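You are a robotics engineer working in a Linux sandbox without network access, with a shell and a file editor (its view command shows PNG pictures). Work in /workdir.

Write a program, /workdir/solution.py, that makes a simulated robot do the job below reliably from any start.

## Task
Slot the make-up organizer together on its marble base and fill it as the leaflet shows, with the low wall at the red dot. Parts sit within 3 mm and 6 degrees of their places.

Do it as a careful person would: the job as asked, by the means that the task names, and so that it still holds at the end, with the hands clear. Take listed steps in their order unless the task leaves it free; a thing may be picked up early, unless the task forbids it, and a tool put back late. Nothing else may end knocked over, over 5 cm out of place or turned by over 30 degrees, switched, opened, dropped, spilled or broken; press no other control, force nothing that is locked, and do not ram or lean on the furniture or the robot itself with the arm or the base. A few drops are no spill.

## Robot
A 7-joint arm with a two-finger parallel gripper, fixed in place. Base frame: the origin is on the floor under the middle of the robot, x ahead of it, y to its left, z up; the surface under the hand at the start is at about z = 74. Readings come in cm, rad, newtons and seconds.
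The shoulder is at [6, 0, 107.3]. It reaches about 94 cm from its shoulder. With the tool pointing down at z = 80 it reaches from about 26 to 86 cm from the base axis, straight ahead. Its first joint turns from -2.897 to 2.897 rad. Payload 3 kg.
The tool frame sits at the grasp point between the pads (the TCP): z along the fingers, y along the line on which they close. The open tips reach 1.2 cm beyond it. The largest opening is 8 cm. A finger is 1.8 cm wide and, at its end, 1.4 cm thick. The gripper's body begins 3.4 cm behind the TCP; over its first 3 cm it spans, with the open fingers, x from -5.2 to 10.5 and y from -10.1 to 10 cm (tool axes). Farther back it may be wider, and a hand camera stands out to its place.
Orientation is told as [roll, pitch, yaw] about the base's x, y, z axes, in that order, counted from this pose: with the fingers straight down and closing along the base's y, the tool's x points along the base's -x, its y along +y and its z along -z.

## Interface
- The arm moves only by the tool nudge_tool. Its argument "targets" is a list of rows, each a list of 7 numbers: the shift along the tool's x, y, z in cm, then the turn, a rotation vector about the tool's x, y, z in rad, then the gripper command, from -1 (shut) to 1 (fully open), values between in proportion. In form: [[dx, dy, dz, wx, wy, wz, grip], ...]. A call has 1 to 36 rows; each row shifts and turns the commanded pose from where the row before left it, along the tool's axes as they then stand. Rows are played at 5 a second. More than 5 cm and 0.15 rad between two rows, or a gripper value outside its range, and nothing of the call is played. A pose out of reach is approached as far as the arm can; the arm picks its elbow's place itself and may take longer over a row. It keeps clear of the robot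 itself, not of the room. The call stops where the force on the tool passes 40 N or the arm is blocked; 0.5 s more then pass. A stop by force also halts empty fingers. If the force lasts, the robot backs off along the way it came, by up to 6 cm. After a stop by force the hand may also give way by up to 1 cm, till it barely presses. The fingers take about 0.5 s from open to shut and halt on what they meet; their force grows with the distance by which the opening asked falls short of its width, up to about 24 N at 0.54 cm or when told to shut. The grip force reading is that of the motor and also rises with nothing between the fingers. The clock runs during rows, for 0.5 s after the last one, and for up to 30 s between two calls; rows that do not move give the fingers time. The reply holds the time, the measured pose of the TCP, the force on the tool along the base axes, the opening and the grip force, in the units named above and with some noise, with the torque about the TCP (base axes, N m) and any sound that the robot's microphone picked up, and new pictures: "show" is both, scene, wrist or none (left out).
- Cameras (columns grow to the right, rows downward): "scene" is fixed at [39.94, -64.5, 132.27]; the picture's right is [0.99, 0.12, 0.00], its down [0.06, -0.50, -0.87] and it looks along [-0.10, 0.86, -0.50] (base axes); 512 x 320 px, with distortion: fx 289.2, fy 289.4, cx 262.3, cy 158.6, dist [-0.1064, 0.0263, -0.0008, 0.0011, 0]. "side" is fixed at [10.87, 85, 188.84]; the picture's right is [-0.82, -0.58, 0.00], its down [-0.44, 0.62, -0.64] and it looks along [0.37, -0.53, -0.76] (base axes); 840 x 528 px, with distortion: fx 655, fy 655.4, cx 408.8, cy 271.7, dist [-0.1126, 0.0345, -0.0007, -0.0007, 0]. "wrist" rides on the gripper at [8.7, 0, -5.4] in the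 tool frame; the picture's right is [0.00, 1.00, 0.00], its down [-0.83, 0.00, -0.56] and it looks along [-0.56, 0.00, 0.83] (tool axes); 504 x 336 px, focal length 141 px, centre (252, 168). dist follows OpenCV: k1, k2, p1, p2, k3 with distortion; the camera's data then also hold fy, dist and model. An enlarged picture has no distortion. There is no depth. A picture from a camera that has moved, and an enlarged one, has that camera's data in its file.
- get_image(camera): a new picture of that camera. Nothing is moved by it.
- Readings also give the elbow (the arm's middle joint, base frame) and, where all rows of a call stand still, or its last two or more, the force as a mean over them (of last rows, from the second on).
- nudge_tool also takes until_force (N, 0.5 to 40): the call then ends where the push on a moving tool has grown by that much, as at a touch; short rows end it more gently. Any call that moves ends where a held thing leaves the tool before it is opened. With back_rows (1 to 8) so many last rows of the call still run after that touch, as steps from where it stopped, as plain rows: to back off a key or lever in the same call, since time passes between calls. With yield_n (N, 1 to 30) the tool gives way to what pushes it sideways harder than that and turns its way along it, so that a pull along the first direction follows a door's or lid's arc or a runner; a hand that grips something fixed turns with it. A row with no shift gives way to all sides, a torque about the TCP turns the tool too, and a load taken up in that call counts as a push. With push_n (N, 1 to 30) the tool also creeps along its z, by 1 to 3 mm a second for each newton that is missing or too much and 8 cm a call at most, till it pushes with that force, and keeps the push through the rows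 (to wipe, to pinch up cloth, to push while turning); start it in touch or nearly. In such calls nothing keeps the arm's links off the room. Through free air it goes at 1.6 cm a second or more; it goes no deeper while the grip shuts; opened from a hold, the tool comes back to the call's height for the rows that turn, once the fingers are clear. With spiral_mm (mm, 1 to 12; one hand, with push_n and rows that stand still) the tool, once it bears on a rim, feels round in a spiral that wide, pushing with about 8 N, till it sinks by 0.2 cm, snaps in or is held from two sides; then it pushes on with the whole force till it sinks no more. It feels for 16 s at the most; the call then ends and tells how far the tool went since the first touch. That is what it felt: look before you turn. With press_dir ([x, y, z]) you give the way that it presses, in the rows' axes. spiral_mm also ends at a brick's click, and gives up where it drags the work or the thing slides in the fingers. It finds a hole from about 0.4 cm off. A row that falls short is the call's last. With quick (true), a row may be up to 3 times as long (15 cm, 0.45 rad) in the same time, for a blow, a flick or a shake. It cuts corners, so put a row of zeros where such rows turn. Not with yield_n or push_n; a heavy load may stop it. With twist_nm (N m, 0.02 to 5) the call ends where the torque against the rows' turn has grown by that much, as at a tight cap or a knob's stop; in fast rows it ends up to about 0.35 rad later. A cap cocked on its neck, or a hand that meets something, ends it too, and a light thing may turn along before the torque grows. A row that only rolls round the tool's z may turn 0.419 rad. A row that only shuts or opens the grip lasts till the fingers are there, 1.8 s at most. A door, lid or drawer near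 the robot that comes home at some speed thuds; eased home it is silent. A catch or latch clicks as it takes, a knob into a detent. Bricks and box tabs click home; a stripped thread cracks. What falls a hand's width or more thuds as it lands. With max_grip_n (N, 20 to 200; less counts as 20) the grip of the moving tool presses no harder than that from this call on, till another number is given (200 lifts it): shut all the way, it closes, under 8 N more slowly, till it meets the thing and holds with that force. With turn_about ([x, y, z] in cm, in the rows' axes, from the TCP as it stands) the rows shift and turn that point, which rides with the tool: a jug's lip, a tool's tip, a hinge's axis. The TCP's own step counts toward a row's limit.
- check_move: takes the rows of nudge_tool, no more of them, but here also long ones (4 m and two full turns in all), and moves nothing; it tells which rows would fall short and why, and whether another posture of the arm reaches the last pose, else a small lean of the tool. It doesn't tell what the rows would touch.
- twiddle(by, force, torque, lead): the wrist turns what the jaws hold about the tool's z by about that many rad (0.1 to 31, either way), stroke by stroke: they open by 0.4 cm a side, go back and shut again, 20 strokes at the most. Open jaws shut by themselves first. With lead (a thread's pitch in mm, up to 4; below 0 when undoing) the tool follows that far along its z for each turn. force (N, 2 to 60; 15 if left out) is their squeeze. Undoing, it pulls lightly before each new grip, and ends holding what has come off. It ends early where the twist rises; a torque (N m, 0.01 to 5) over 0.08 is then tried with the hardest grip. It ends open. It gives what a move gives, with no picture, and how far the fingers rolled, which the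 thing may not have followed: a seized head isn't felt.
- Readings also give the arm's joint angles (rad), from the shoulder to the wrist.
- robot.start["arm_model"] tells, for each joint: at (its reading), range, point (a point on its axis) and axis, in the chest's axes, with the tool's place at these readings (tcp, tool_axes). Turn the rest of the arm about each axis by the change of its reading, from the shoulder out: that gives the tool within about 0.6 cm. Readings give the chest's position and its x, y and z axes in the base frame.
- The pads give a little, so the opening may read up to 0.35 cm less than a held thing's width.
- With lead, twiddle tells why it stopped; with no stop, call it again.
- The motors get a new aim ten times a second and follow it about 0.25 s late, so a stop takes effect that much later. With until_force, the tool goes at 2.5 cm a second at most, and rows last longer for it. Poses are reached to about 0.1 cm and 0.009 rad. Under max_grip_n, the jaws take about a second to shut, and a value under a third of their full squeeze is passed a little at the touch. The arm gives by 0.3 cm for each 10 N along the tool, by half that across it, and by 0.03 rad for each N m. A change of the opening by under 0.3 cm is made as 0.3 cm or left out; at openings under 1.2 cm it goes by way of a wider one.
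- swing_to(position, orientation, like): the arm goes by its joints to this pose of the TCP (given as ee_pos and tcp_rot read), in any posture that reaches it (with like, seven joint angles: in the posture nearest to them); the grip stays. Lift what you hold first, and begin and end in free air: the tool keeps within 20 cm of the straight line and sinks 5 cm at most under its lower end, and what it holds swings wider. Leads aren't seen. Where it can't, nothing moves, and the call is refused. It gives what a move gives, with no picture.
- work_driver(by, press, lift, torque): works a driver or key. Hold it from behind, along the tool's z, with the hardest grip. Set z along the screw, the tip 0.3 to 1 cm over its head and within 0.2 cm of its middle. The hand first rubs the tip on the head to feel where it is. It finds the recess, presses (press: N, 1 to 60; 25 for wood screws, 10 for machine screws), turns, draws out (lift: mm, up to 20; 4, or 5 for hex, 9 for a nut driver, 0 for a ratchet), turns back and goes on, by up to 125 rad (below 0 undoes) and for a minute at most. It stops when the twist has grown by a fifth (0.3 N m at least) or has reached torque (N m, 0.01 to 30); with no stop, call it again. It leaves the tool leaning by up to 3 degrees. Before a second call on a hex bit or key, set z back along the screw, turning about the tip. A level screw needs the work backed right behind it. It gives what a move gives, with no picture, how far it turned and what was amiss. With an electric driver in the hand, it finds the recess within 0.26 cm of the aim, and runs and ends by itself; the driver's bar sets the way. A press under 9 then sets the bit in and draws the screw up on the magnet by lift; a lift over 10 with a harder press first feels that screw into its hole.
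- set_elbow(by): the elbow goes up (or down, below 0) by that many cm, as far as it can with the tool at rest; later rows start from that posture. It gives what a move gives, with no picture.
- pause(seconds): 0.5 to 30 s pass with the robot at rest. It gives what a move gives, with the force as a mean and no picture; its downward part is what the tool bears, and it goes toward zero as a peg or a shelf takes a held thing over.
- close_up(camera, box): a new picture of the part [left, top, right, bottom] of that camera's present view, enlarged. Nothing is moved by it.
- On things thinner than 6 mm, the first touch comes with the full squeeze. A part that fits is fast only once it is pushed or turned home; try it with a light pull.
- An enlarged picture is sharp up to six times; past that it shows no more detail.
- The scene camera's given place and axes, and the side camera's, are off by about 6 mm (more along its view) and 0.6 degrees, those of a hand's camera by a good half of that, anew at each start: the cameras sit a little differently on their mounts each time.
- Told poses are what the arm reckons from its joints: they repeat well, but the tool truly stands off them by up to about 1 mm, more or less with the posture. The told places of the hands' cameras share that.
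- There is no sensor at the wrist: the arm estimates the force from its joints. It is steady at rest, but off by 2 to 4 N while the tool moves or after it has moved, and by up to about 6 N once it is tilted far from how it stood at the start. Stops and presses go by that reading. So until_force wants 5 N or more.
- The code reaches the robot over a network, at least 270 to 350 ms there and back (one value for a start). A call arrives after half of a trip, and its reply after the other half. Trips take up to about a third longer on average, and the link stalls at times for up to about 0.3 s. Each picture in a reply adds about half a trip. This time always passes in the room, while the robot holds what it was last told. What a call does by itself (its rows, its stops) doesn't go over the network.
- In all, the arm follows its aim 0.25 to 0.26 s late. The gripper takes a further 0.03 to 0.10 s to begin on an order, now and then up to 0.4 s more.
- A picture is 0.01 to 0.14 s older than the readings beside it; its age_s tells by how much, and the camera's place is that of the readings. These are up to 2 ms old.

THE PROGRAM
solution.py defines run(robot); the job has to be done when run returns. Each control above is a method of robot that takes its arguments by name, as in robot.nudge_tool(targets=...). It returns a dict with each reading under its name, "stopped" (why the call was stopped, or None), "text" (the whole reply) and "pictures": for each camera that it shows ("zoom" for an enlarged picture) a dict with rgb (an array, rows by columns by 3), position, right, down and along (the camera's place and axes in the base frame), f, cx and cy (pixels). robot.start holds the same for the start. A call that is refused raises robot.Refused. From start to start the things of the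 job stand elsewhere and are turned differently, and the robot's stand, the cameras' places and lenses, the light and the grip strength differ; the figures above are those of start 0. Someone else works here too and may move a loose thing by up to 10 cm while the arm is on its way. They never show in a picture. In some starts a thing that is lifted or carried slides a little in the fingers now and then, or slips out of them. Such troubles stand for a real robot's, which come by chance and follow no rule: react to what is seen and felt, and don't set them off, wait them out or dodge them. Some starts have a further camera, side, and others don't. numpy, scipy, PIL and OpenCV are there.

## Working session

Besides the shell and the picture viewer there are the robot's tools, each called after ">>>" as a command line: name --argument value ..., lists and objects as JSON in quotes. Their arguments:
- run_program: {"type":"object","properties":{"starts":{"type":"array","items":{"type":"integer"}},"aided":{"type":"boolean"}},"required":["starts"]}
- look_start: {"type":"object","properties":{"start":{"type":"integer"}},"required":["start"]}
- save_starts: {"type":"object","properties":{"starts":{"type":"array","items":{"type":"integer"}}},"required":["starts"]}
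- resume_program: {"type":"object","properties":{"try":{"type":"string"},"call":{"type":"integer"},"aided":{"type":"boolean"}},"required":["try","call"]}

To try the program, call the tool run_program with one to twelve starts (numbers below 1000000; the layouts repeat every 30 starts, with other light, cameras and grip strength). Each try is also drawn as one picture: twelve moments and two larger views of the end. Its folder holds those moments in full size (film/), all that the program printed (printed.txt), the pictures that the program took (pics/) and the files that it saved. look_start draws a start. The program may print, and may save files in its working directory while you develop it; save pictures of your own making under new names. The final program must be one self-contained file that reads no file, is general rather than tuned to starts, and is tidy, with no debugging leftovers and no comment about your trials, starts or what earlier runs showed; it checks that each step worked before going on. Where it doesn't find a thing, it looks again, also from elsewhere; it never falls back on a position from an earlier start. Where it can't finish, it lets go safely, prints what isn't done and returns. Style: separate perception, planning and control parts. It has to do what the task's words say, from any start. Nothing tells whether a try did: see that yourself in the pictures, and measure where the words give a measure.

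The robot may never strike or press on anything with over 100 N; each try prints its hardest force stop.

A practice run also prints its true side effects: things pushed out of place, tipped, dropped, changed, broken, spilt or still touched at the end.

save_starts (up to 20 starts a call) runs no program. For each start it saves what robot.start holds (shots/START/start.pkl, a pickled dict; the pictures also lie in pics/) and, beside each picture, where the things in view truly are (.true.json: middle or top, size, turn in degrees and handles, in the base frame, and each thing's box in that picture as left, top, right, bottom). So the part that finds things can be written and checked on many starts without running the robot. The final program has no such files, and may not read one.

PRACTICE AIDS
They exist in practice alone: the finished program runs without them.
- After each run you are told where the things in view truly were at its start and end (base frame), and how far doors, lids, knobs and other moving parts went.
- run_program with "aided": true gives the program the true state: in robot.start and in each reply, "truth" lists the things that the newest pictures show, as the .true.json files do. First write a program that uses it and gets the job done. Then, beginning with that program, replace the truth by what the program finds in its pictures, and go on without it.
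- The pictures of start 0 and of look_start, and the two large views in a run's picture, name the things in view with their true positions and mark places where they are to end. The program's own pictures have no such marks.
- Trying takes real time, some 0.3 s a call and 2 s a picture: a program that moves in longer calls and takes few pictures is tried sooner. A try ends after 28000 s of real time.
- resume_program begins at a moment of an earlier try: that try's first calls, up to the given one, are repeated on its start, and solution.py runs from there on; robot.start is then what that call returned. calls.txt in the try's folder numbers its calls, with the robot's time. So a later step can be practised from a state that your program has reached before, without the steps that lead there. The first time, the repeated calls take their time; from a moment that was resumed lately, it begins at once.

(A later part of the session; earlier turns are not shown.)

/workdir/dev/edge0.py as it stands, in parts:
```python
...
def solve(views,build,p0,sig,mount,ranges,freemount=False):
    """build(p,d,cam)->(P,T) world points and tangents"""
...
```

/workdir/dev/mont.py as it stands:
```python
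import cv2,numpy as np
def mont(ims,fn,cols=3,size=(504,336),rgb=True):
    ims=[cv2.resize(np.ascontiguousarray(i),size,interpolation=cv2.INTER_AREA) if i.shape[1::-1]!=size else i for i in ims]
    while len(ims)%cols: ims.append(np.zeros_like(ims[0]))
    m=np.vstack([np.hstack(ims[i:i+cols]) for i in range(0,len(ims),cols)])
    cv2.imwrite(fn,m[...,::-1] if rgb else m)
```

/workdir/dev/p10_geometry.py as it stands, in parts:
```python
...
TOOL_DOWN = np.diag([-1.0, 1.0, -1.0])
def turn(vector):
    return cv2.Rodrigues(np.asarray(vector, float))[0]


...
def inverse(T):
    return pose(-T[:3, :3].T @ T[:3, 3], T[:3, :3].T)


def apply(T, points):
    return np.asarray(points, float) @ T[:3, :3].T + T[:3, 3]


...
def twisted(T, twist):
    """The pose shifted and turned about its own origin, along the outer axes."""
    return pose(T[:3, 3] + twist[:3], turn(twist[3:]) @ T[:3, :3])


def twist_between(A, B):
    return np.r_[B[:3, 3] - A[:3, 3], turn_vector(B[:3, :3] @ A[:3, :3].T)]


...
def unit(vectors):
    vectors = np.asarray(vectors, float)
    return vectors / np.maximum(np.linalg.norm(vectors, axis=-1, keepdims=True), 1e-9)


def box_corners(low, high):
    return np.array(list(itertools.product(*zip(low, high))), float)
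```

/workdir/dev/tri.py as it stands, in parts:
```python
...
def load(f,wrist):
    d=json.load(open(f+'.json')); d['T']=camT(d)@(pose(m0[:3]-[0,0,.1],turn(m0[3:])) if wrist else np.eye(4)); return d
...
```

```bash
cd /workdir; export OMP_NUM_THREADS=1 OPENBLAS_NUM_THREADS=1; cat > dev/p20_shapes.py <<'E'
# ======================================================================================
# Models of the parts and of the hand
# ======================================================================================

class Boxes:
    """A set of oriented boxes: centres, axes (as columns) and half sizes."""

    def __init__(self, centres=(), axes=(), halves=()):
        self.centres = np.reshape(centres, (-1, 3))
        self.axes = np.reshape(axes, (-1, 3, 3))
        self.halves = np.reshape(halves, (-1, 3))

    @classmethod
    def spanning(cls, low, high):
        return cls(np.add(low, high) / 2, np.eye(3), np.abs(np.subtract(high, low)) / 2)

    def __add__(self, other):
        return Boxes(np.r_[self.centres, other.centres], np.r_[self.axes, other.axes],
                     np.r_[self.halves, other.halves])

    def __len__(self):
        return len(self.centres)

    def at(self, T):
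        return Boxes(apply(T, self.centres), T[:3, :3] @ self.axes, self.halves)

    def grown(self, margin):
        return Boxes(self.centres, self.axes, np.maximum(self.halves + margin, 0.02))

    def local(self, points):
        """Points (..., 3) in the axes of each box (..., boxes, 3)."""
        offsets = np.asarray(points)[..., None, :] - self.centres
        return np.einsum("...bi,bij->...bj", offsets, self.axes)

    def distance(self, points):
        """The signed distance of each point from each box."""
        outside = np.abs(self.local(points)) - self.halves
        return np.linalg.norm(np.maximum(outside, 0), axis=-1) + np.minimum(outside.max(-1), 0)

    def hide(self, points, eye):
        """Which of the points can't be seen from the eye."""
        if not len(self):
            return np.zeros(len(points), bool)
        start = self.local(eye)
        step = self.local(points) - start
        step[np.abs(step) < 1e-9] = 1e-9
        a, b = (-self.halves - start) / step, (self.halves - start) / step
        enter, leave = np.minimum(a, b).max(-1), np.maximum(a, b).min(-1)
        return ((enter < leave) & (enter < 1) & (leave > 0)).any(1)

    def corners(self):
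        signs = box_corners([-1] * 3, [1] * 3)
        offsets = np.einsum("bij,bkj->bki", self.axes, signs * self.halves[:, None])
        return (self.centres[:, None] + offsets).reshape(-1, 3)


class Shape:
    """A rigid thing as points along its edges, coloured points on its skin, and boxes."""

    def __init__(self, size, spacing=0.3):
        self.size, self.spacing = np.array(size, float), spacing
        self.boxes = Boxes()
        self.edges = np.zeros((0, 4, 3))  # point, tangent and the normals of both faces
        self.sharp = np.zeros(0, bool)  # others show only where they are the outline
        self.skin = np.zeros((0, 2, 3))  # point, and normal times area
        self.colours = []

    def edge(self, a, b, face, other_face, sharp=True):
        count = max(1, round(np.linalg.norm(b - a) / self.spacing))
        points = a + (b - a) * (np.arange(count)[:, None] + 0.5) / count
        rows = [[point, unit(b - a), face, other_face] for point in points]
        self.edges = np.r_[self.edges, rows]
        self.sharp = np.r_[self.sharp, [sharp] * count]

    def mark(self, outline, z, frame=np.eye(4), facing=1):
        """A closed line on a flat face, such as the rim of a hole."""
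        points = apply(frame, np.c_[outline, np.full(len(outline), z)])
        for a, b in zip(points, np.roll(points, -1, 0)):
            self.edge(a, b, frame[:3, 2] * facing, frame[:3, 2] * facing)

    def prism(self, outline, low, high, bevel=0.0, frame=np.eye(4), top_outline=None):
        """The edges of an anticlockwise outline, drawn out along z."""
        rings = [np.c_[ring, np.full(len(ring), z)] for ring, z in
                 ((outline, low), (outline if top_outline is None else top_outline, high))]
        sides = unit(np.cross(np.roll(rings[0], -1, 0) - rings[0], rings[1] - rings[0]))
        R = frame[:3, :3]
        for i, side in enumerate(sides):
            for ring, cap in zip(rings, (-Z, Z)):
                a, b = apply(frame, ring[[i, (i + 1) % len(ring)]] - bevel * (side + cap))
                self.edge(a, b, R @ side, R @ cap, sharp=top_outline is None)
            a, b = apply(frame, [rings[0][i], rings[1][i]])
            self.edge(a, b, R @ side, R @ sides[i - 1], sharp=side @ sides[i - 1] < 0.6)

    def block(self, low, high, colour, frame=np.eye(4), grain=0.7):
        """A box with a skin; colour is a name, or a function of the point on the skin."""
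        low, high = np.array(low, float), np.array(high, float)
        self.boxes += Boxes.spanning(low, high).at(frame)
        counts = np.maximum(np.round((high - low) / grain), 1).astype(int)
        ticks = [a + (b - a) * (np.arange(n) + 0.5) / n for a, b, n in zip(low, high, counts)]
        cell = (high - low) / counts
        for axis, (level, sign) in itertools.product(range(3), ((low, -1), (high, 1))):
            grid = [[level[axis]] if k == axis else ticks[k] for k in range(3)]
            points = apply(frame, list(itertools.product(*grid)))
            normal = frame[:3, axis] * sign * cell.prod() / cell[axis]
            self.skin = np.r_[self.skin, [[point, normal] for point in points]]
            self.colours += [colour(point) if callable(colour) else colour for point in points]


def rectangle(a, b, x=0.0, y=0.0):
    return np.array([[a, b], [-a, b], [-a, -b], [a, -b]]) + [x, y]


def circle(radius, x=0.0, y=0.0, count=24):
    angles = np.arange(count) * math.tau / count
    return radius * np.c_[np.cos(angles), np.sin(angles)] + [x, y]


def rounded(a, b, radius):
    angles = np.linspace(0, math.pi / 2, 4)
    return np.concatenate([
        corner + radius * np.c_[np.cos(angles + k * math.pi / 2), np.sin(angles + k * math.pi / 2)]
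        for k, corner in enumerate(rectangle(a - radius, b - radius))])


PITCH = 5.5  # from groove to groove and from slot to slot
GROOVE_DEPTH = 0.8
BASE_HEIGHT = 1.8
MAT_HEIGHT = 0.8
WALL = 0.5
SLOPE = 1.4 / PITCH  # of the pink walls' tops
UPRIGHT = pose(rotation=turn(X * math.pi / 2))  # stands an outline up in the x-z plane


def base_shape():
    """The origin is in the middle of the top; the red dot lies towards -x."""
    shape = Shape([16, 22, BASE_HEIGHT], 0.5)
    shape.prism(rounded(8, 11, 1.0), -BASE_HEIGHT, 0.02, 0.02)
    low = shape.edges[:, 0, 2] < -0.3
    shape.edges, shape.sharp = shape.edges[~low], shape.sharp[~low]
    shape.sharp[:] = False
    for x in (-PITCH, 0, PITCH):
        shape.mark(rectangle(0.3, 9.77, x), -0.12)
    shape.mark(circle(0.49, -6.95, count=12), 0)
    shape.boxes = Boxes.spanning([-8, -11, -BASE_HEIGHT], [8, 11, 0])
    return shape


def white_wall_shape(height):
    shape = Shape([19.4, WALL, height], 0.25)
    top, floor = height / 2, height / 2 - (height - GROOVE_DEPTH) / 2
    outline = [(-9.7, -top), (9.7, -top), (9.7, top)]
    for x in np.array([1.5, 0.5, -0.5, -1.5]) * PITCH:
        outline += [(x + 0.45, top), (x + 0.3, top - 0.15), (x + 0.3, floor),
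                    (x - 0.3, floor), (x - 0.3, top - 0.15), (x - 0.45, top)]
    shape.prism(np.array(outline + [(-9.7, top)]), -WALL / 2, WALL / 2, 0.02, UPRIGHT)
    shape.block(-shape.size / 2, shape.size / 2, "white", grain=1.0)
    return shape


def pink_wall_shape():
    """The tall end lies towards +x."""
    shape = Shape([14, WALL, 6.2], 0.25)
    outline = [(-7, -3.1)]
    for x in (-PITCH, 0, PITCH):
        roof = -3.1 + (4.4 + x * SLOPE) / 2
        outline += [(x - 0.3, -3.1), (x - 0.3, roof), (x + 0.3, roof), (x + 0.3, -3.1)]
    outline += [(7, -3.1), (7, 1.3 + 7 * SLOPE), (-7, 1.3 - 7 * SLOPE)]
    shape.prism(np.array(outline), -WALL / 2, WALL / 2, 0.02, UPRIGHT)
    ridge = pose([0, 0, 1.3], turn(-Y * math.atan(SLOPE)))
    shape.block([-7.2, -WALL / 2, -2.0], [6.8, WALL / 2, 0], "pink", ridge)
    shape.block([-7, -WALL / 2, -3.1], [0, WALL / 2, -1.6], "pink")
    shape.block([0, -WALL / 2, -3.1], [7, WALL / 2, 0.2], "pink")
    return shape


def holder_shape(height, wood, hole):
    shape = Shape([4.8, 4.8, height])
    shape.prism(rounded(2.4, 2.4, 0.5), -height / 2, height / 2, 0.04)
    shape.mark(hole, height / 2 - 0.1)

    def colour(point):
        in_hole = point[2] > height / 2 - 0.01 and np.abs(point[:2]).max() < hole.max() - 0.2
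        return "hole" if in_hole else wood

    shape.block(-shape.size / 2, shape.size / 2, colour)
    return shape


def bottle_shape():
    shape = Shape([4.8, 4.8, 11.2])
    shape.prism(rounded(2.4, 2.4, 0.4), -5.6, 3.0, 0.07)
    shape.prism(circle(1.2), 3.0, 5.6, 0.02)
    for k in range(4):
        shape.mark(rectangle(1.8, 1.5, 0, 0.45), 2.4,
                   pose(rotation=turn(Z * k * math.pi / 2)) @ UPRIGHT)

    def colour(point):
        on_label = abs(point[2] - 0.45) < 1.5 and np.abs(point[:2]).min() < 1.8
        return "label" if on_label else "peach"

    shape.block([-2.4, -2.4, -5.6], [2.4, 2.4, 3.0], colour)
    shape.block([-1.1, -1.1, 3.0], [1.1, 1.1, 5.6], "black")
    return shape


def lipstick_shape(colour):
    shape = Shape([2, 2, 7.4], 0.25)
    shape.prism(rounded(1, 1, 0.2), -3.7, 3.7, 0.05)
    seam = np.c_[rectangle(1, 1), [-0.9] * 4]
    for a, b in zip(seam, np.roll(seam, -1, 0)):
        face = unit((a + b) * [1, 1, 0])
        shape.edge(a, b, face, face)
    shape.block(-shape.size / 2, shape.size / 2,
                lambda point: "gold" if point[2] < -0.9 else colour, grain=0.5)
    return shape


def brush_shape(colour, head_radius):
    shape = Shape([1.2, 1.2, 15], 0.4)
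    shape.prism(circle(0.58), -7.5, 2.0)
    shape.prism(circle(0.63), 2.0, 4.0)
    shape.prism(circle(0.6), 4.0, 6.4, top_outline=circle(head_radius))
    shape.prism(circle(head_radius), 6.4, 7.5, top_outline=circle(head_radius * 0.55))
    shape.block([-0.5, -0.5, -7.5], [0.5, 0.5, 2.0], colour, grain=0.5)
    shape.boxes += Boxes.spanning([-0.6, -0.6, 2.0], [0.6, 0.6, 4.8])
    shape.boxes += Boxes.spanning([-0.9 * head_radius] * 2 + [4.8], [0.9 * head_radius] * 2 + [7.5])
    return shape


def finger_boxes(opening):
    """The pads, shanks and roots of both fingers, in the tool's frame."""
    boxes = Boxes()
    for side in (1, -1):
        for width, inner, outer, back, front in ((0.9, 0, 1.45, -0.6, 1.2),
                                                 (1.0, 1.0, 2.0, -1.4, -0.6),
                                                 (1.05, 1.0, 2.55, -3.4, -1.4)):
            boxes += Boxes.spanning([-width, side * (opening / 2 + inner), back],
                                    [width, side * (opening / 2 + outer), front])
    return boxes


HAND_BODY = (Boxes.spanning([-2.0, -10.1, -6.0], [2.0, 10.1, -3.4])
             + Boxes.spanning([-3.0, -10.3, -11.3], [3.0, 10.3, -6.0])
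             + Boxes.spanning([-5.3, -1.7, -8.4], [-2.0, 1.7, -4.7])
             + Boxes.spanning([-3.4, -9.0, -15.6], [3.4, 4.5, -11.3])
             + Boxes.spanning([-1.5, 4.5, -13.0], [1.5, 10.3, -11.3]))
HAND_CAMERA = (Boxes([9.25, 0, -6.85], turn(-Y * 0.593), [1.35, 1.35, 1.35])
               + Boxes([5.6, 0, -8.9], turn(-Y * 0.4), [3.0, 0.5, 0.5]))


def hand_boxes(opening):
    return finger_boxes(opening) + HAND_BODY + HAND_CAMERA
E
cat > dev/p30_vision.py <<'E'
# ======================================================================================
# Perception: pictures, and fitting a model's edges to them
# ======================================================================================

class Camera:
    """The wrist camera: its told place on the tool, and how far it truly sits off that."""

    def __init__(self, picture, tool):
        self.f, self.centre = picture["f"], np.array([picture["cx"], picture["cy"]])
        self.size = np.array(picture["rgb"].shape[1::-1])
        self.told_mount = inverse(tool) @ self.told_pose(picture)
        self.error = np.eye(4)
        self.white = np.ones(3)

    @staticmethod
    def told_pose(picture):
        u, _, v = np.linalg.svd(np.c_[picture["right"], picture["down"], picture["along"]])
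        return pose(picture["position"], u @ v)

    @property
    def mount(self):
        return self.told_mount @ self.error


class View:
    """One enlarged picture of the wrist camera."""

    def __init__(self, picture, camera, opening):
        self.rgb, self.camera, self.opening = picture["rgb"], camera, opening
        self.f, self.centre = picture["f"], np.array([picture["cx"], picture["cy"]]) - 0.5
        self.told = camera.told_pose(picture)
        self.tool = self.told @ inverse(camera.told_mount)
        self.hand = (finger_boxes(opening) + HAND_BODY).at(self.tool)
        self._tensors = {}

    @property
    def pose(self):
        return self.told @ self.camera.error

    @property
    def eye(self):
        return self.pose[:3, 3]

    def project(self, points):
        """Pixels and depths of points."""
        T = self.pose
        local = (points - T[:3, 3]) @ T[:3, :3]
        depth = np.maximum(local[..., 2], 0.1)
        return local[..., :2] / depth[..., None] * self.f + self.centre, depth

    def contains(self, pixels, margin=2):
        limit = np.array(self.rgb.shape[1::-1]) - 1 - margin
        return ((pixels > margin) & (pixels < limit)).all(-1)

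    def tensor(self, blur):
        """Products of the colour gradients, scaled so that the grain is about 1."""
        if blur not in self._tensors:
            logs = np.log(cv2.GaussianBlur(self.rgb.astype("f4"), (0, 0), blur) + 25)
            red, green, blue = np.moveaxis(logs, 2, 0)
            mixed = np.dstack([(red + green + blue) / 3, 1.5 * (red - green), green - blue])
            dx = cv2.Sobel(mixed, cv2.CV_32F, 1, 0, ksize=3)
            dy = cv2.Sobel(mixed, cv2.CV_32F, 0, 1, ksize=3)
            products = np.dstack([(dx * dx).sum(2), (dx * dy).sum(2), (dy * dy).sum(2)])
            grain = np.median(products[::4, ::4, 0] + products[::4, ::4, 2])
            self._tensors[blur] = cv2.GaussianBlur(products, (0, 0), 0.6) / (grain + 4e-4 / blur)
        return self._tensors[blur]


def sample(image, pixels):
    pixels = pixels.astype("f4")
    return cv2.remap(image, pixels[..., 0], pixels[..., 1], cv2.INTER_LINEAR)


def visible_edges(shape, T, view, cover):
    """The model's edge points that show in the view, with their tangents."""
    local_eye = apply(inverse(T), view.eye)
    rays = unit(local_eye - shape.edges[:, 0])
    facing = np.einsum("nk,nfk->nf", rays, shape.edges[:, 2:]) > 0.01
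    edges = shape.edges[np.where(shape.sharp, facing.any(1), facing[:, 0] != facing[:, 1])]
    edges = edges[~shape.boxes.grown(-0.24).hide(edges[:, 0], local_eye)]
    points, tangents = apply(T, edges[:, 0]), edges[:, 1] @ T[:3, :3].T
    shown = view.contains(view.project(points)[0], 4)
    points, tangents = points[shown], tangents[shown]
    shown = ~cover.hide(points, view.eye)
    return points[shown], tangents[shown]


class EdgeMatch:
    """Pairs a model's edge points with the nearest strong edges of a picture."""

    def __init__(self, shape, T, view, cover, reach):
        self.points, tangents = visible_edges(shape, T, view, cover)
        self.count = len(self.points)
        if not self.count:
            return
        pixels, depth = view.project(self.points)
        along = unit(view.project(self.points + 0.01 * tangents)[0] - pixels)
        normal = along[:, ::-1] * [1, -1]
        self.scale = view.f / depth
        span = np.maximum(reach * self.scale, 2.0)
        steps = np.linspace(-1, 1, 25)
        blur = 0.7 if np.median(span) < 10 else 1.4 if np.median(span) < 24 else 2.8
        probes = pixels[:, None] + normal[:, None] * (span[:, None] * steps)[..., None]
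        xx, xy, yy = np.moveaxis(sample(view.tensor(blur), probes), 2, 0)
        nx, ny = normal.T[..., None]
        across = nx * nx * xx + 2 * nx * ny * xy + ny * ny * yy
        strength = np.sqrt(np.maximum(3 * across - 2 * (xx + yy), 0))
        peak = (strength[:, 1:-1] >= strength[:, :-2]) & (strength[:, 1:-1] > strength[:, 2:])
        merit = peak * strength[:, 1:-1] ** 0.7 * np.exp(-steps[1:-1] ** 2)
        best, rows = merit.argmax(1) + 1, np.arange(self.count)
        before, top, after = (strength[rows, best + k] for k in (-1, 0, 1))
        bend = np.minimum(before - 2 * top + after, -1e-6)
        between = np.clip(0.5 * (before - after) / bend, -0.5, 0.5)
        self.offset = (steps[best] + between * (steps[1] - steps[0])) * span
        self.weight = (merit.max(1) > 0) * np.clip((top - 1.5) / 4, 0, 1)
        self.spread = 0.5 + np.maximum(0.02, 0.3 * reach) * self.scale
        lateral = np.c_[normal, -(normal * (pixels - view.centre)).sum(1) / view.f]
        self.gradient = lateral @ view.pose[:3, :3].T * self.scale[:, None]

    def rows(self, origin):
        """How the offsets change with a twist about this origin."""
        return np.c_[self.gradient, np.cross(self.points - origin, self.gradient)]

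    def hits(self):
        return self.weight * np.exp(-0.5 * (self.offset / (0.6 + 0.05 * self.scale)) ** 2)


def robust_step(rows, matches, information, pull):
    """The step that best meets the edges found and a Gaussian expectation."""
    offset, weight, spread = (np.concatenate([getattr(match, name) for match in matches])
                              for name in ("offset", "weight", "spread"))
    step = np.zeros(rows.shape[1])
    for _ in range(4):
        miss = (offset - rows @ step) / spread
        weighted = rows.T * (0.3 * weight / spread ** 2 / (1 + miss ** 2))
        step = np.linalg.solve(weighted @ rows + information, weighted @ offset + pull)
    return step


def expectation(sigmas, axes=np.eye(3)):
    """The information matrix of a pose known to these sigmas along and about the axes."""
    both = np.kron(np.eye(2), axes)
    return both @ np.diag(np.asarray(sigmas, float) ** -2.0) @ both.T


def fit_edges(shape, T, views, information, reaches, cover=Boxes(), expected=None):
    """Refines a pose. Returns it with the share of the visible edges that were found."""
    expected = T if expected is None else expected
    covers = [cover + view.hand for view in views]
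    for reach in reaches:
        matches = [EdgeMatch(shape, T, view, hidden, reach) for view, hidden in zip(views, covers)]
        matches = [match for match in matches if match.count]
        if sum(match.count for match in matches) < 8:
            return T, 0.0
        rows = np.concatenate([match.rows(T[:3, 3]) for match in matches])
        pull = information @ twist_between(T, expected)
        T = twisted(T, robust_step(rows, matches, information, pull))
    return T, float(np.concatenate([match.hits() for match in matches]).mean())
E
cat > dev/lib.py <<'E'
import pickle,sys,glob,os,time
sys.path.insert(0,'/workdir/dev')
for _f in sorted(glob.glob('/workdir/dev/p[0-9][0-9]_*.py')): exec(compile(open(_f).read(),_f,'exec'))
from mont import mont
def toolpose(p,e): return pose(p,Rotation.from_euler('xyz',e).as_matrix()@TOOL_DOWN)
NOMINAL=pose([8.7,0,-5.32],np.array([[0,1,0],[-.8290,0,-.5592],[-.5592,0,.8290]]).T)
def dataset(path):
    D=pickle.load(open(path,'rb')); P=D['pics']
    cam=Camera(dict(P[1],f=141.4,cx=252,cy=168),toolpose(P[1]['ee'],P[1]['rot']))
    V={}
    for p in P:
        v=View(p,cam,p['opening']); v.raw=p; V.setdefault(p['tag'],[]).append(v)
    return cam,V,D
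def draw(view,items,cover=None,col=(0,255,0)):
    im=view.rgb.copy()
    for shape,T in items:
        P,_=visible_edges(shape,T,view,cover if cover is not None else Boxes())
        for u in view.project(P)[0]: cv2.circle(im,tuple(int(round(v*16)) for v in u),8,col,-1,cv2.LINE_AA,4)
    return im
SETS=sorted(glob.glob('/workdir/runs/00[89]_start*/data.pkl'))
E
cat > dev/t1.py <<'E'
exec(open('/workdir/dev/lib.py').read())
for f in SETS[:4]:
    cam,V,D=dataset(f)
    M=np.array([twist_between(NOMINAL,inverse(toolpose(p['ee'],p['rot']))@Camera.told_pose(p)) for p in D['pics']])
    print(f[-18:],M.mean(0).round(4),M.std(0).round(4),twist_between(NOMINAL,cam.told_mount).round(3),[p['opening'] for p in D['pics'][:3]],D['pics'][-1]['opening'])
ims=[]
for f in SETS[:3]:
    cam,V,D=dataset(f); ims+=[v.rgb for v in V['fingers']+V['shut']]
mont(ims[:6],'pics/a.png')
E
python3 dev/t1.py
```

```text
08_start6/data.pkl [-0.0823 -0.0285  0.0314  0.001  -0.0053 -0.0016] [0.0313 0.0274 0.0333 0.0016 0.0012 0.0008] [-0.069 -0.007  0.048  0.001 -0.006 -0.002] [7.99, 7.99, 7.99] 0.0
09_start1/data.pkl [-0.0435  0.0416  0.0278 -0.0009 -0.0047 -0.0001] [0.0328 0.0346 0.0365 0.0012 0.0013 0.0009] [-0.05   0.048  0.01  -0.    -0.004 -0.   ] [8.0, 8.0, 8.0] 0.0
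9_start10/data.pkl [ 0.006  -0.0028  0.0136 -0.0004 -0.004   0.0009] [0.0229 0.0395 0.0352 0.0013 0.001  0.0008] [ 0.011  0.02   0.016 -0.002 -0.005  0.001] [8.01, 8.01, 8.01] 0.0
9_start14/data.pkl [-0.0674 -0.0439  0.0416 -0.0004 -0.0031  0.001 ] [0.0366 0.0485 0.0247 0.0013 0.0013 0.0014] [-0.043 -0.14   0.061 -0.002 -0.004  0.001] [8.0, 8.0, 8.0] 0.0
```

View /workdir/pics/a.png

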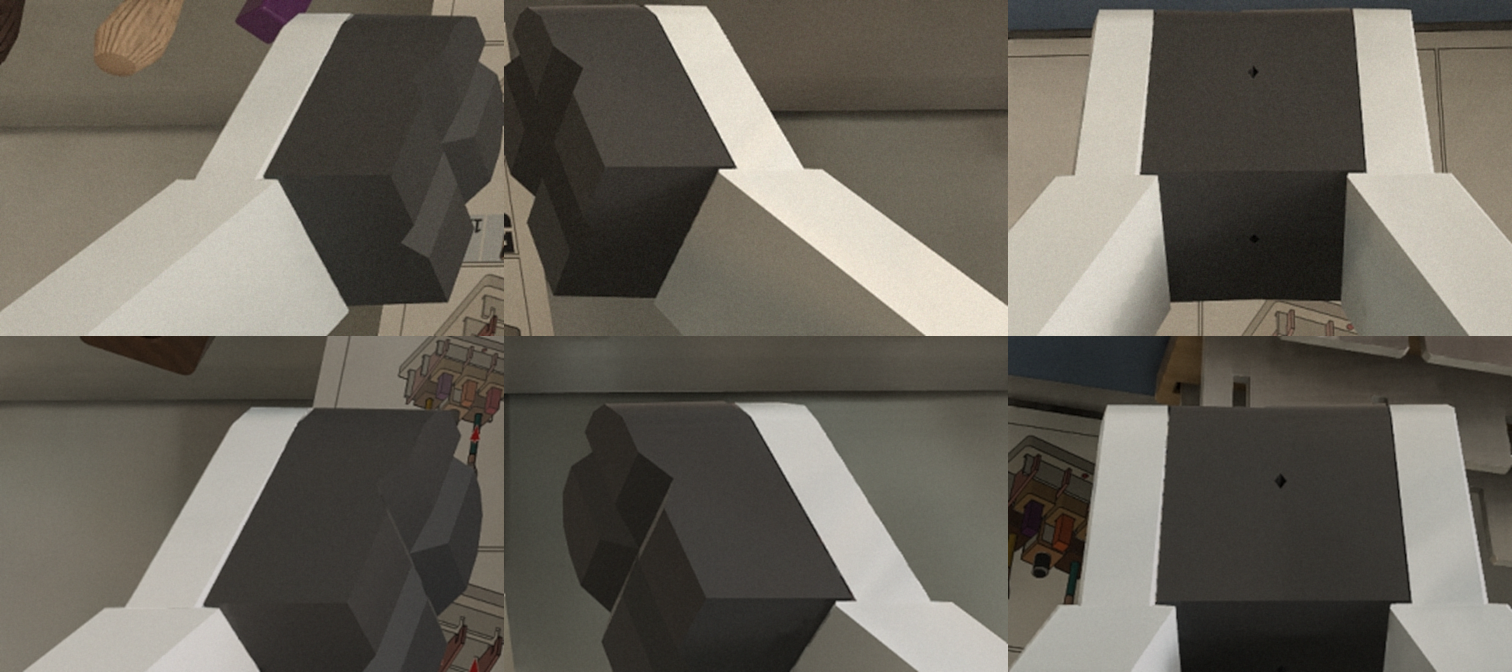

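```bash
cd /workdir; ls; ls dev; wc -l dev/*.py
```

```text
dev
pics
runs
shots
solution.py
start0
basic.py
cal0.py
cal3.py
collect.py
edge0.py
grip0.py
lib.py
mont.py
mount0.pkl
mount3.pkl
p00_head.py
p10_geometry.py
p20_shapes.py
p30_vision.py
p50_arm.py
rect.py
t1.py
t_arm.py
tri.py
   36 dev/basic.py
   32 dev/cal0.py
   18 dev/cal3.py
   60 dev/collect.py
   53 dev/edge0.py
    9 dev/grip0.py
   20 dev/lib.py
    6 dev/mont.py
    8 dev/p00_head.py
   55 dev/p10_geometry.py
  252 dev/p20_shapes.py
  158 dev/p30_vision.py
   98 dev/p50_arm.py
   11 dev/rect.py
    9 dev/t1.py
   27 dev/t_arm.py
   22 dev/tri.py
  874 total
```

```bash
cd /workdir/dev; cat p00_head.py p10_geometry.py p20_shapes.py
```

```text
import itertools
import math

import cv2
import numpy as np
from scipy import ndimage
from scipy.spatial import ConvexHull
from scipy.spatial.transform import Rotation
# ======================================================================================
# Geometry helpers (poses are 4x4 matrices; lengths in cm, angles in rad)
# ======================================================================================

X, Y, Z = np.eye(3)
TOOL_DOWN = np.diag([-1.0, 1.0, -1.0])


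def turn(vector):
    return cv2.Rodrigues(np.asarray(vector, float))[0]


def turn_vector(matrix):
    return Rotation.from_matrix(matrix).as_rotvec()


def pose(position=(0, 0, 0), rotation=np.eye(3)):
    result = np.eye(4)
    result[:3, :3], result[:3, 3] = rotation, position
    return result


def inverse(T):
    return pose(-T[:3, :3].T @ T[:3, 3], T[:3, :3].T)


def apply(T, points):
    return np.asarray(points, float) @ T[:3, :3].T + T[:3, 3]


def shifted(T, offset):
    return pose(T[:3, 3] + offset, T[:3, :3])


def twisted(T, twist):
    """The pose shifted and turned about its own origin, along the outer axes."""
    return pose(T[:3, 3] + twist[:3], turn(twist[3:]) @ T[:3, :3])


def twist_between(A, B):
    return np.r_[B[:3, 3] - A[:3, 3], turn_vector(B[:3, :3] @ A[:3, :3].T)]


def gap_between(A, B):
    twist = twist_between(A, B)
    return np.linalg.norm(twist[:3]), np.linalg.norm(twist[3:])


def unit(vectors):
    vectors = np.asarray(vectors, float)
    return vectors / np.maximum(np.linalg.norm(vectors, axis=-1, keepdims=True), 1e-9)


def box_corners(low, high):
    return np.array(list(itertools.product(*zip(low, high))), float)
# ======================================================================================
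# Models of the parts and of the hand
# ======================================================================================

class Boxes:
    """A set of oriented boxes: centres, axes (as columns) and half sizes."""

    def __init__(self, centres=(), axes=(), halves=()):
        self.centres = np.reshape(centres, (-1, 3))
        self.axes = np.reshape(axes, (-1, 3, 3))
        self.halves = np.reshape(halves, (-1, 3))

    @classmethod
    def spanning(cls, low, high):
        return cls(np.add(low, high) / 2, np.eye(3), np.abs(np.subtract(high, low)) / 2)

    def __add__(self, other):
        return Boxes(np.r_[self.centres, other.centres], np.r_[self.axes, other.axes],
                     np.r_[self.halves, other.halves])

    def __len__(self):
        return len(self.centres)

    def at(self, T):
        return Boxes(apply(T, self.centres), T[:3, :3] @ self.axes, self.halves)

    def grown(self, margin):
        return Boxes(self.centres, self.axes, np.maximum(self.halves + margin, 0.02))

    def local(self, points):
        """Points (..., 3) in the axes of each box (..., boxes, 3)."""
        offsets = np.asarray(points)[..., None, :] - self.centres
        return np.einsum("...bi,bij->...bj", offsets, self.axes)

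    def distance(self, points):
        """The signed distance of each point from each box."""
        outside = np.abs(self.local(points)) - self.halves
        return np.linalg.norm(np.maximum(outside, 0), axis=-1) + np.minimum(outside.max(-1), 0)

    def hide(self, points, eye):
        """Which of the points can't be seen from the eye."""
        if not len(self):
            return np.zeros(len(points), bool)
        start = self.local(eye)
        step = self.local(points) - start
        step[np.abs(step) < 1e-9] = 1e-9
        a, b = (-self.halves - start) / step, (self.halves - start) / step
        enter, leave = np.minimum(a, b).max(-1), np.maximum(a, b).min(-1)
        return ((enter < leave) & (enter < 1) & (leave > 0)).any(1)

    def corners(self):
        signs = box_corners([-1] * 3, [1] * 3)
        offsets = np.einsum("bij,bkj->bki", self.axes, signs * self.halves[:, None])
        return (self.centres[:, None] + offsets).reshape(-1, 3)


class Shape:
    """A rigid thing as points along its edges, coloured points on its skin, and boxes."""

    def __init__(self, size, spacing=0.3):
        self.size, self.spacing = np.array(size, float), spacing
        self.boxes = Boxes()
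        self.edges = np.zeros((0, 4, 3))  # point, tangent and the normals of both faces
        self.sharp = np.zeros(0, bool)  # others show only where they are the outline
        self.skin = np.zeros((0, 2, 3))  # point, and normal times area
        self.colours = []

    def edge(self, a, b, face, other_face, sharp=True):
        count = max(1, round(np.linalg.norm(b - a) / self.spacing))
        points = a + (b - a) * (np.arange(count)[:, None] + 0.5) / count
        rows = [[point, unit(b - a), face, other_face] for point in points]
        self.edges = np.r_[self.edges, rows]
        self.sharp = np.r_[self.sharp, [sharp] * count]

    def mark(self, outline, z, frame=np.eye(4), facing=1):
        """A closed line on a flat face, such as the rim of a hole."""
        points = apply(frame, np.c_[outline, np.full(len(outline), z)])
        for a, b in zip(points, np.roll(points, -1, 0)):
            self.edge(a, b, frame[:3, 2] * facing, frame[:3, 2] * facing)

    def prism(self, outline, low, high, bevel=0.0, frame=np.eye(4), top_outline=None):
        """The edges of an anticlockwise outline, drawn out along z."""
        rings = [np.c_[ring, np.full(len(ring), z)] for ring, z in
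                 ((outline, low), (outline if top_outline is None else top_outline, high))]
        sides = unit(np.cross(np.roll(rings[0], -1, 0) - rings[0], rings[1] - rings[0]))
        R = frame[:3, :3]
        for i, side in enumerate(sides):
            for ring, cap in zip(rings, (-Z, Z)):
                a, b = apply(frame, ring[[i, (i + 1) % len(ring)]] - bevel * (side + cap))
                self.edge(a, b, R @ side, R @ cap, sharp=top_outline is None)
            a, b = apply(frame, [rings[0][i], rings[1][i]])
            self.edge(a, b, R @ side, R @ sides[i - 1], sharp=side @ sides[i - 1] < 0.6)

    def block(self, low, high, colour, frame=np.eye(4), grain=0.7):
        """A box with a skin; colour is a name, or a function of the point on the skin."""
        low, high = np.array(low, float), np.array(high, float)
        self.boxes += Boxes.spanning(low, high).at(frame)
        counts = np.maximum(np.round((high - low) / grain), 1).astype(int)
        ticks = [a + (b - a) * (np.arange(n) + 0.5) / n for a, b, n in zip(low, high, counts)]
        cell = (high - low) / counts
        for axis, (level, sign) in itertools.product(range(3), ((low, -1), (high, 1))):
            grid = [[level[axis]] if k == axis else ticks[k] for k in range(3)]
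            points = apply(frame, list(itertools.product(*grid)))
            normal = frame[:3, axis] * sign * cell.prod() / cell[axis]
            self.skin = np.r_[self.skin, [[point, normal] for point in points]]
            self.colours += [colour(point) if callable(colour) else colour for point in points]


def rectangle(a, b, x=0.0, y=0.0):
    return np.array([[a, b], [-a, b], [-a, -b], [a, -b]]) + [x, y]


def circle(radius, x=0.0, y=0.0, count=24):
    angles = np.arange(count) * math.tau / count
    return radius * np.c_[np.cos(angles), np.sin(angles)] + [x, y]


def rounded(a, b, radius):
    angles = np.linspace(0, math.pi / 2, 4)
    return np.concatenate([
        corner + radius * np.c_[np.cos(angles + k * math.pi / 2), np.sin(angles + k * math.pi / 2)]
        for k, corner in enumerate(rectangle(a - radius, b - radius))])


PITCH = 5.5  # from groove to groove and from slot to slot
GROOVE_DEPTH = 0.8
BASE_HEIGHT = 1.8
MAT_HEIGHT = 0.8
WALL = 0.5
SLOPE = 1.4 / PITCH  # of the pink walls' tops
UPRIGHT = pose(rotation=turn(X * math.pi / 2))  # stands an outline up in the x-z plane


def base_shape():
    """The origin is in the middle of the top; the red dot lies towards -x."""
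    shape = Shape([16, 22, BASE_HEIGHT], 0.5)
    shape.prism(rounded(8, 11, 1.0), -BASE_HEIGHT, 0.02, 0.02)
    low = shape.edges[:, 0, 2] < -0.3
    shape.edges, shape.sharp = shape.edges[~low], shape.sharp[~low]
    shape.sharp[:] = False
    for x in (-PITCH, 0, PITCH):
        shape.mark(rectangle(0.3, 9.77, x), -0.12)
    shape.mark(circle(0.49, -6.95, count=12), 0)
    shape.boxes = Boxes.spanning([-8, -11, -BASE_HEIGHT], [8, 11, 0])
    return shape


def white_wall_shape(height):
    shape = Shape([19.4, WALL, height], 0.25)
    top, floor = height / 2, height / 2 - (height - GROOVE_DEPTH) / 2
    outline = [(-9.7, -top), (9.7, -top), (9.7, top)]
    for x in np.array([1.5, 0.5, -0.5, -1.5]) * PITCH:
        outline += [(x + 0.45, top), (x + 0.3, top - 0.15), (x + 0.3, floor),
                    (x - 0.3, floor), (x - 0.3, top - 0.15), (x - 0.45, top)]
    shape.prism(np.array(outline + [(-9.7, top)]), -WALL / 2, WALL / 2, 0.02, UPRIGHT)
    shape.block(-shape.size / 2, shape.size / 2, "white", grain=1.0)
    return shape


def pink_wall_shape():
    """The tall end lies towards +x."""
    shape = Shape([14, WALL, 6.2], 0.25)
    outline = [(-7, -3.1)]
    for x in (-PITCH, 0, PITCH):
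        roof = -3.1 + (4.4 + x * SLOPE) / 2
        outline += [(x - 0.3, -3.1), (x - 0.3, roof), (x + 0.3, roof), (x + 0.3, -3.1)]
    outline += [(7, -3.1), (7, 1.3 + 7 * SLOPE), (-7, 1.3 - 7 * SLOPE)]
    shape.prism(np.array(outline), -WALL / 2, WALL / 2, 0.02, UPRIGHT)
    ridge = pose([0, 0, 1.3], turn(-Y * math.atan(SLOPE)))
    shape.block([-7.2, -WALL / 2, -2.0], [6.8, WALL / 2, 0], "pink", ridge)
    shape.block([-7, -WALL / 2, -3.1], [0, WALL / 2, -1.6], "pink")
    shape.block([0, -WALL / 2, -3.1], [7, WALL / 2, 0.2], "pink")
    return shape


def holder_shape(height, wood, hole):
    shape = Shape([4.8, 4.8, height])
    shape.prism(rounded(2.4, 2.4, 0.5), -height / 2, height / 2, 0.04)
    shape.mark(hole, height / 2 - 0.1)

    def colour(point):
        in_hole = point[2] > height / 2 - 0.01 and np.abs(point[:2]).max() < hole.max() - 0.2
        return "hole" if in_hole else wood

    shape.block(-shape.size / 2, shape.size / 2, colour)
    return shape


def bottle_shape():
    shape = Shape([4.8, 4.8, 11.2])
    shape.prism(rounded(2.4, 2.4, 0.4), -5.6, 3.0, 0.07)
    shape.prism(circle(1.2), 3.0, 5.6, 0.02)
    for k in range(4):
        shape.mark(rectangle(1.8, 1.5, 0, 0.45), 2.4,
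                   pose(rotation=turn(Z * k * math.pi / 2)) @ UPRIGHT)

    def colour(point):
        on_label = abs(point[2] - 0.45) < 1.5 and np.abs(point[:2]).min() < 1.8
        return "label" if on_label else "peach"

    shape.block([-2.4, -2.4, -5.6], [2.4, 2.4, 3.0], colour)
    shape.block([-1.1, -1.1, 3.0], [1.1, 1.1, 5.6], "black")
    return shape


def lipstick_shape(colour):
    shape = Shape([2, 2, 7.4], 0.25)
    shape.prism(rounded(1, 1, 0.2), -3.7, 3.7, 0.05)
    seam = np.c_[rectangle(1, 1), [-0.9] * 4]
    for a, b in zip(seam, np.roll(seam, -1, 0)):
        face = unit((a + b) * [1, 1, 0])
        shape.edge(a, b, face, face)
    shape.block(-shape.size / 2, shape.size / 2,
                lambda point: "gold" if point[2] < -0.9 else colour, grain=0.5)
    return shape


def brush_shape(colour, head_radius):
    shape = Shape([1.2, 1.2, 15], 0.4)
    shape.prism(circle(0.58), -7.5, 2.0)
    shape.prism(circle(0.63), 2.0, 4.0)
    shape.prism(circle(0.6), 4.0, 6.4, top_outline=circle(head_radius))
    shape.prism(circle(head_radius), 6.4, 7.5, top_outline=circle(head_radius * 0.55))
    shape.block([-0.5, -0.5, -7.5], [0.5, 0.5, 2.0], colour, grain=0.5)
    shape.boxes += Boxes.spanning([-0.6, -0.6, 2.0], [0.6, 0.6, 4.8])
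    shape.boxes += Boxes.spanning([-0.9 * head_radius] * 2 + [4.8], [0.9 * head_radius] * 2 + [7.5])
    return shape


def finger_boxes(opening):
    """The pads, shanks and roots of both fingers, in the tool's frame."""
    boxes = Boxes()
    for side in (1, -1):
        for width, inner, outer, back, front in ((0.9, 0, 1.45, -0.6, 1.2),
                                                 (1.0, 1.0, 2.0, -1.4, -0.6),
                                                 (1.05, 1.0, 2.55, -3.4, -1.4)):
            boxes += Boxes.spanning([-width, side * (opening / 2 + inner), back],
                                    [width, side * (opening / 2 + outer), front])
    return boxes


HAND_BODY = (Boxes.spanning([-2.0, -10.1, -6.0], [2.0, 10.1, -3.4])
             + Boxes.spanning([-3.0, -10.3, -11.3], [3.0, 10.3, -6.0])
             + Boxes.spanning([-5.3, -1.7, -8.4], [-2.0, 1.7, -4.7])
             + Boxes.spanning([-3.4, -9.0, -15.6], [3.4, 4.5, -11.3])
             + Boxes.spanning([-1.5, 4.5, -13.0], [1.5, 10.3, -11.3]))
HAND_CAMERA = (Boxes([9.25, 0, -6.85], turn(-Y * 0.593), [1.35, 1.35, 1.35])
               + Boxes([5.6, 0, -8.9], turn(-Y * 0.4), [3.0, 0.5, 0.5]))


def hand_boxes(opening):
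    return finger_boxes(opening) + HAND_BODY + HAND_CAMERA
```

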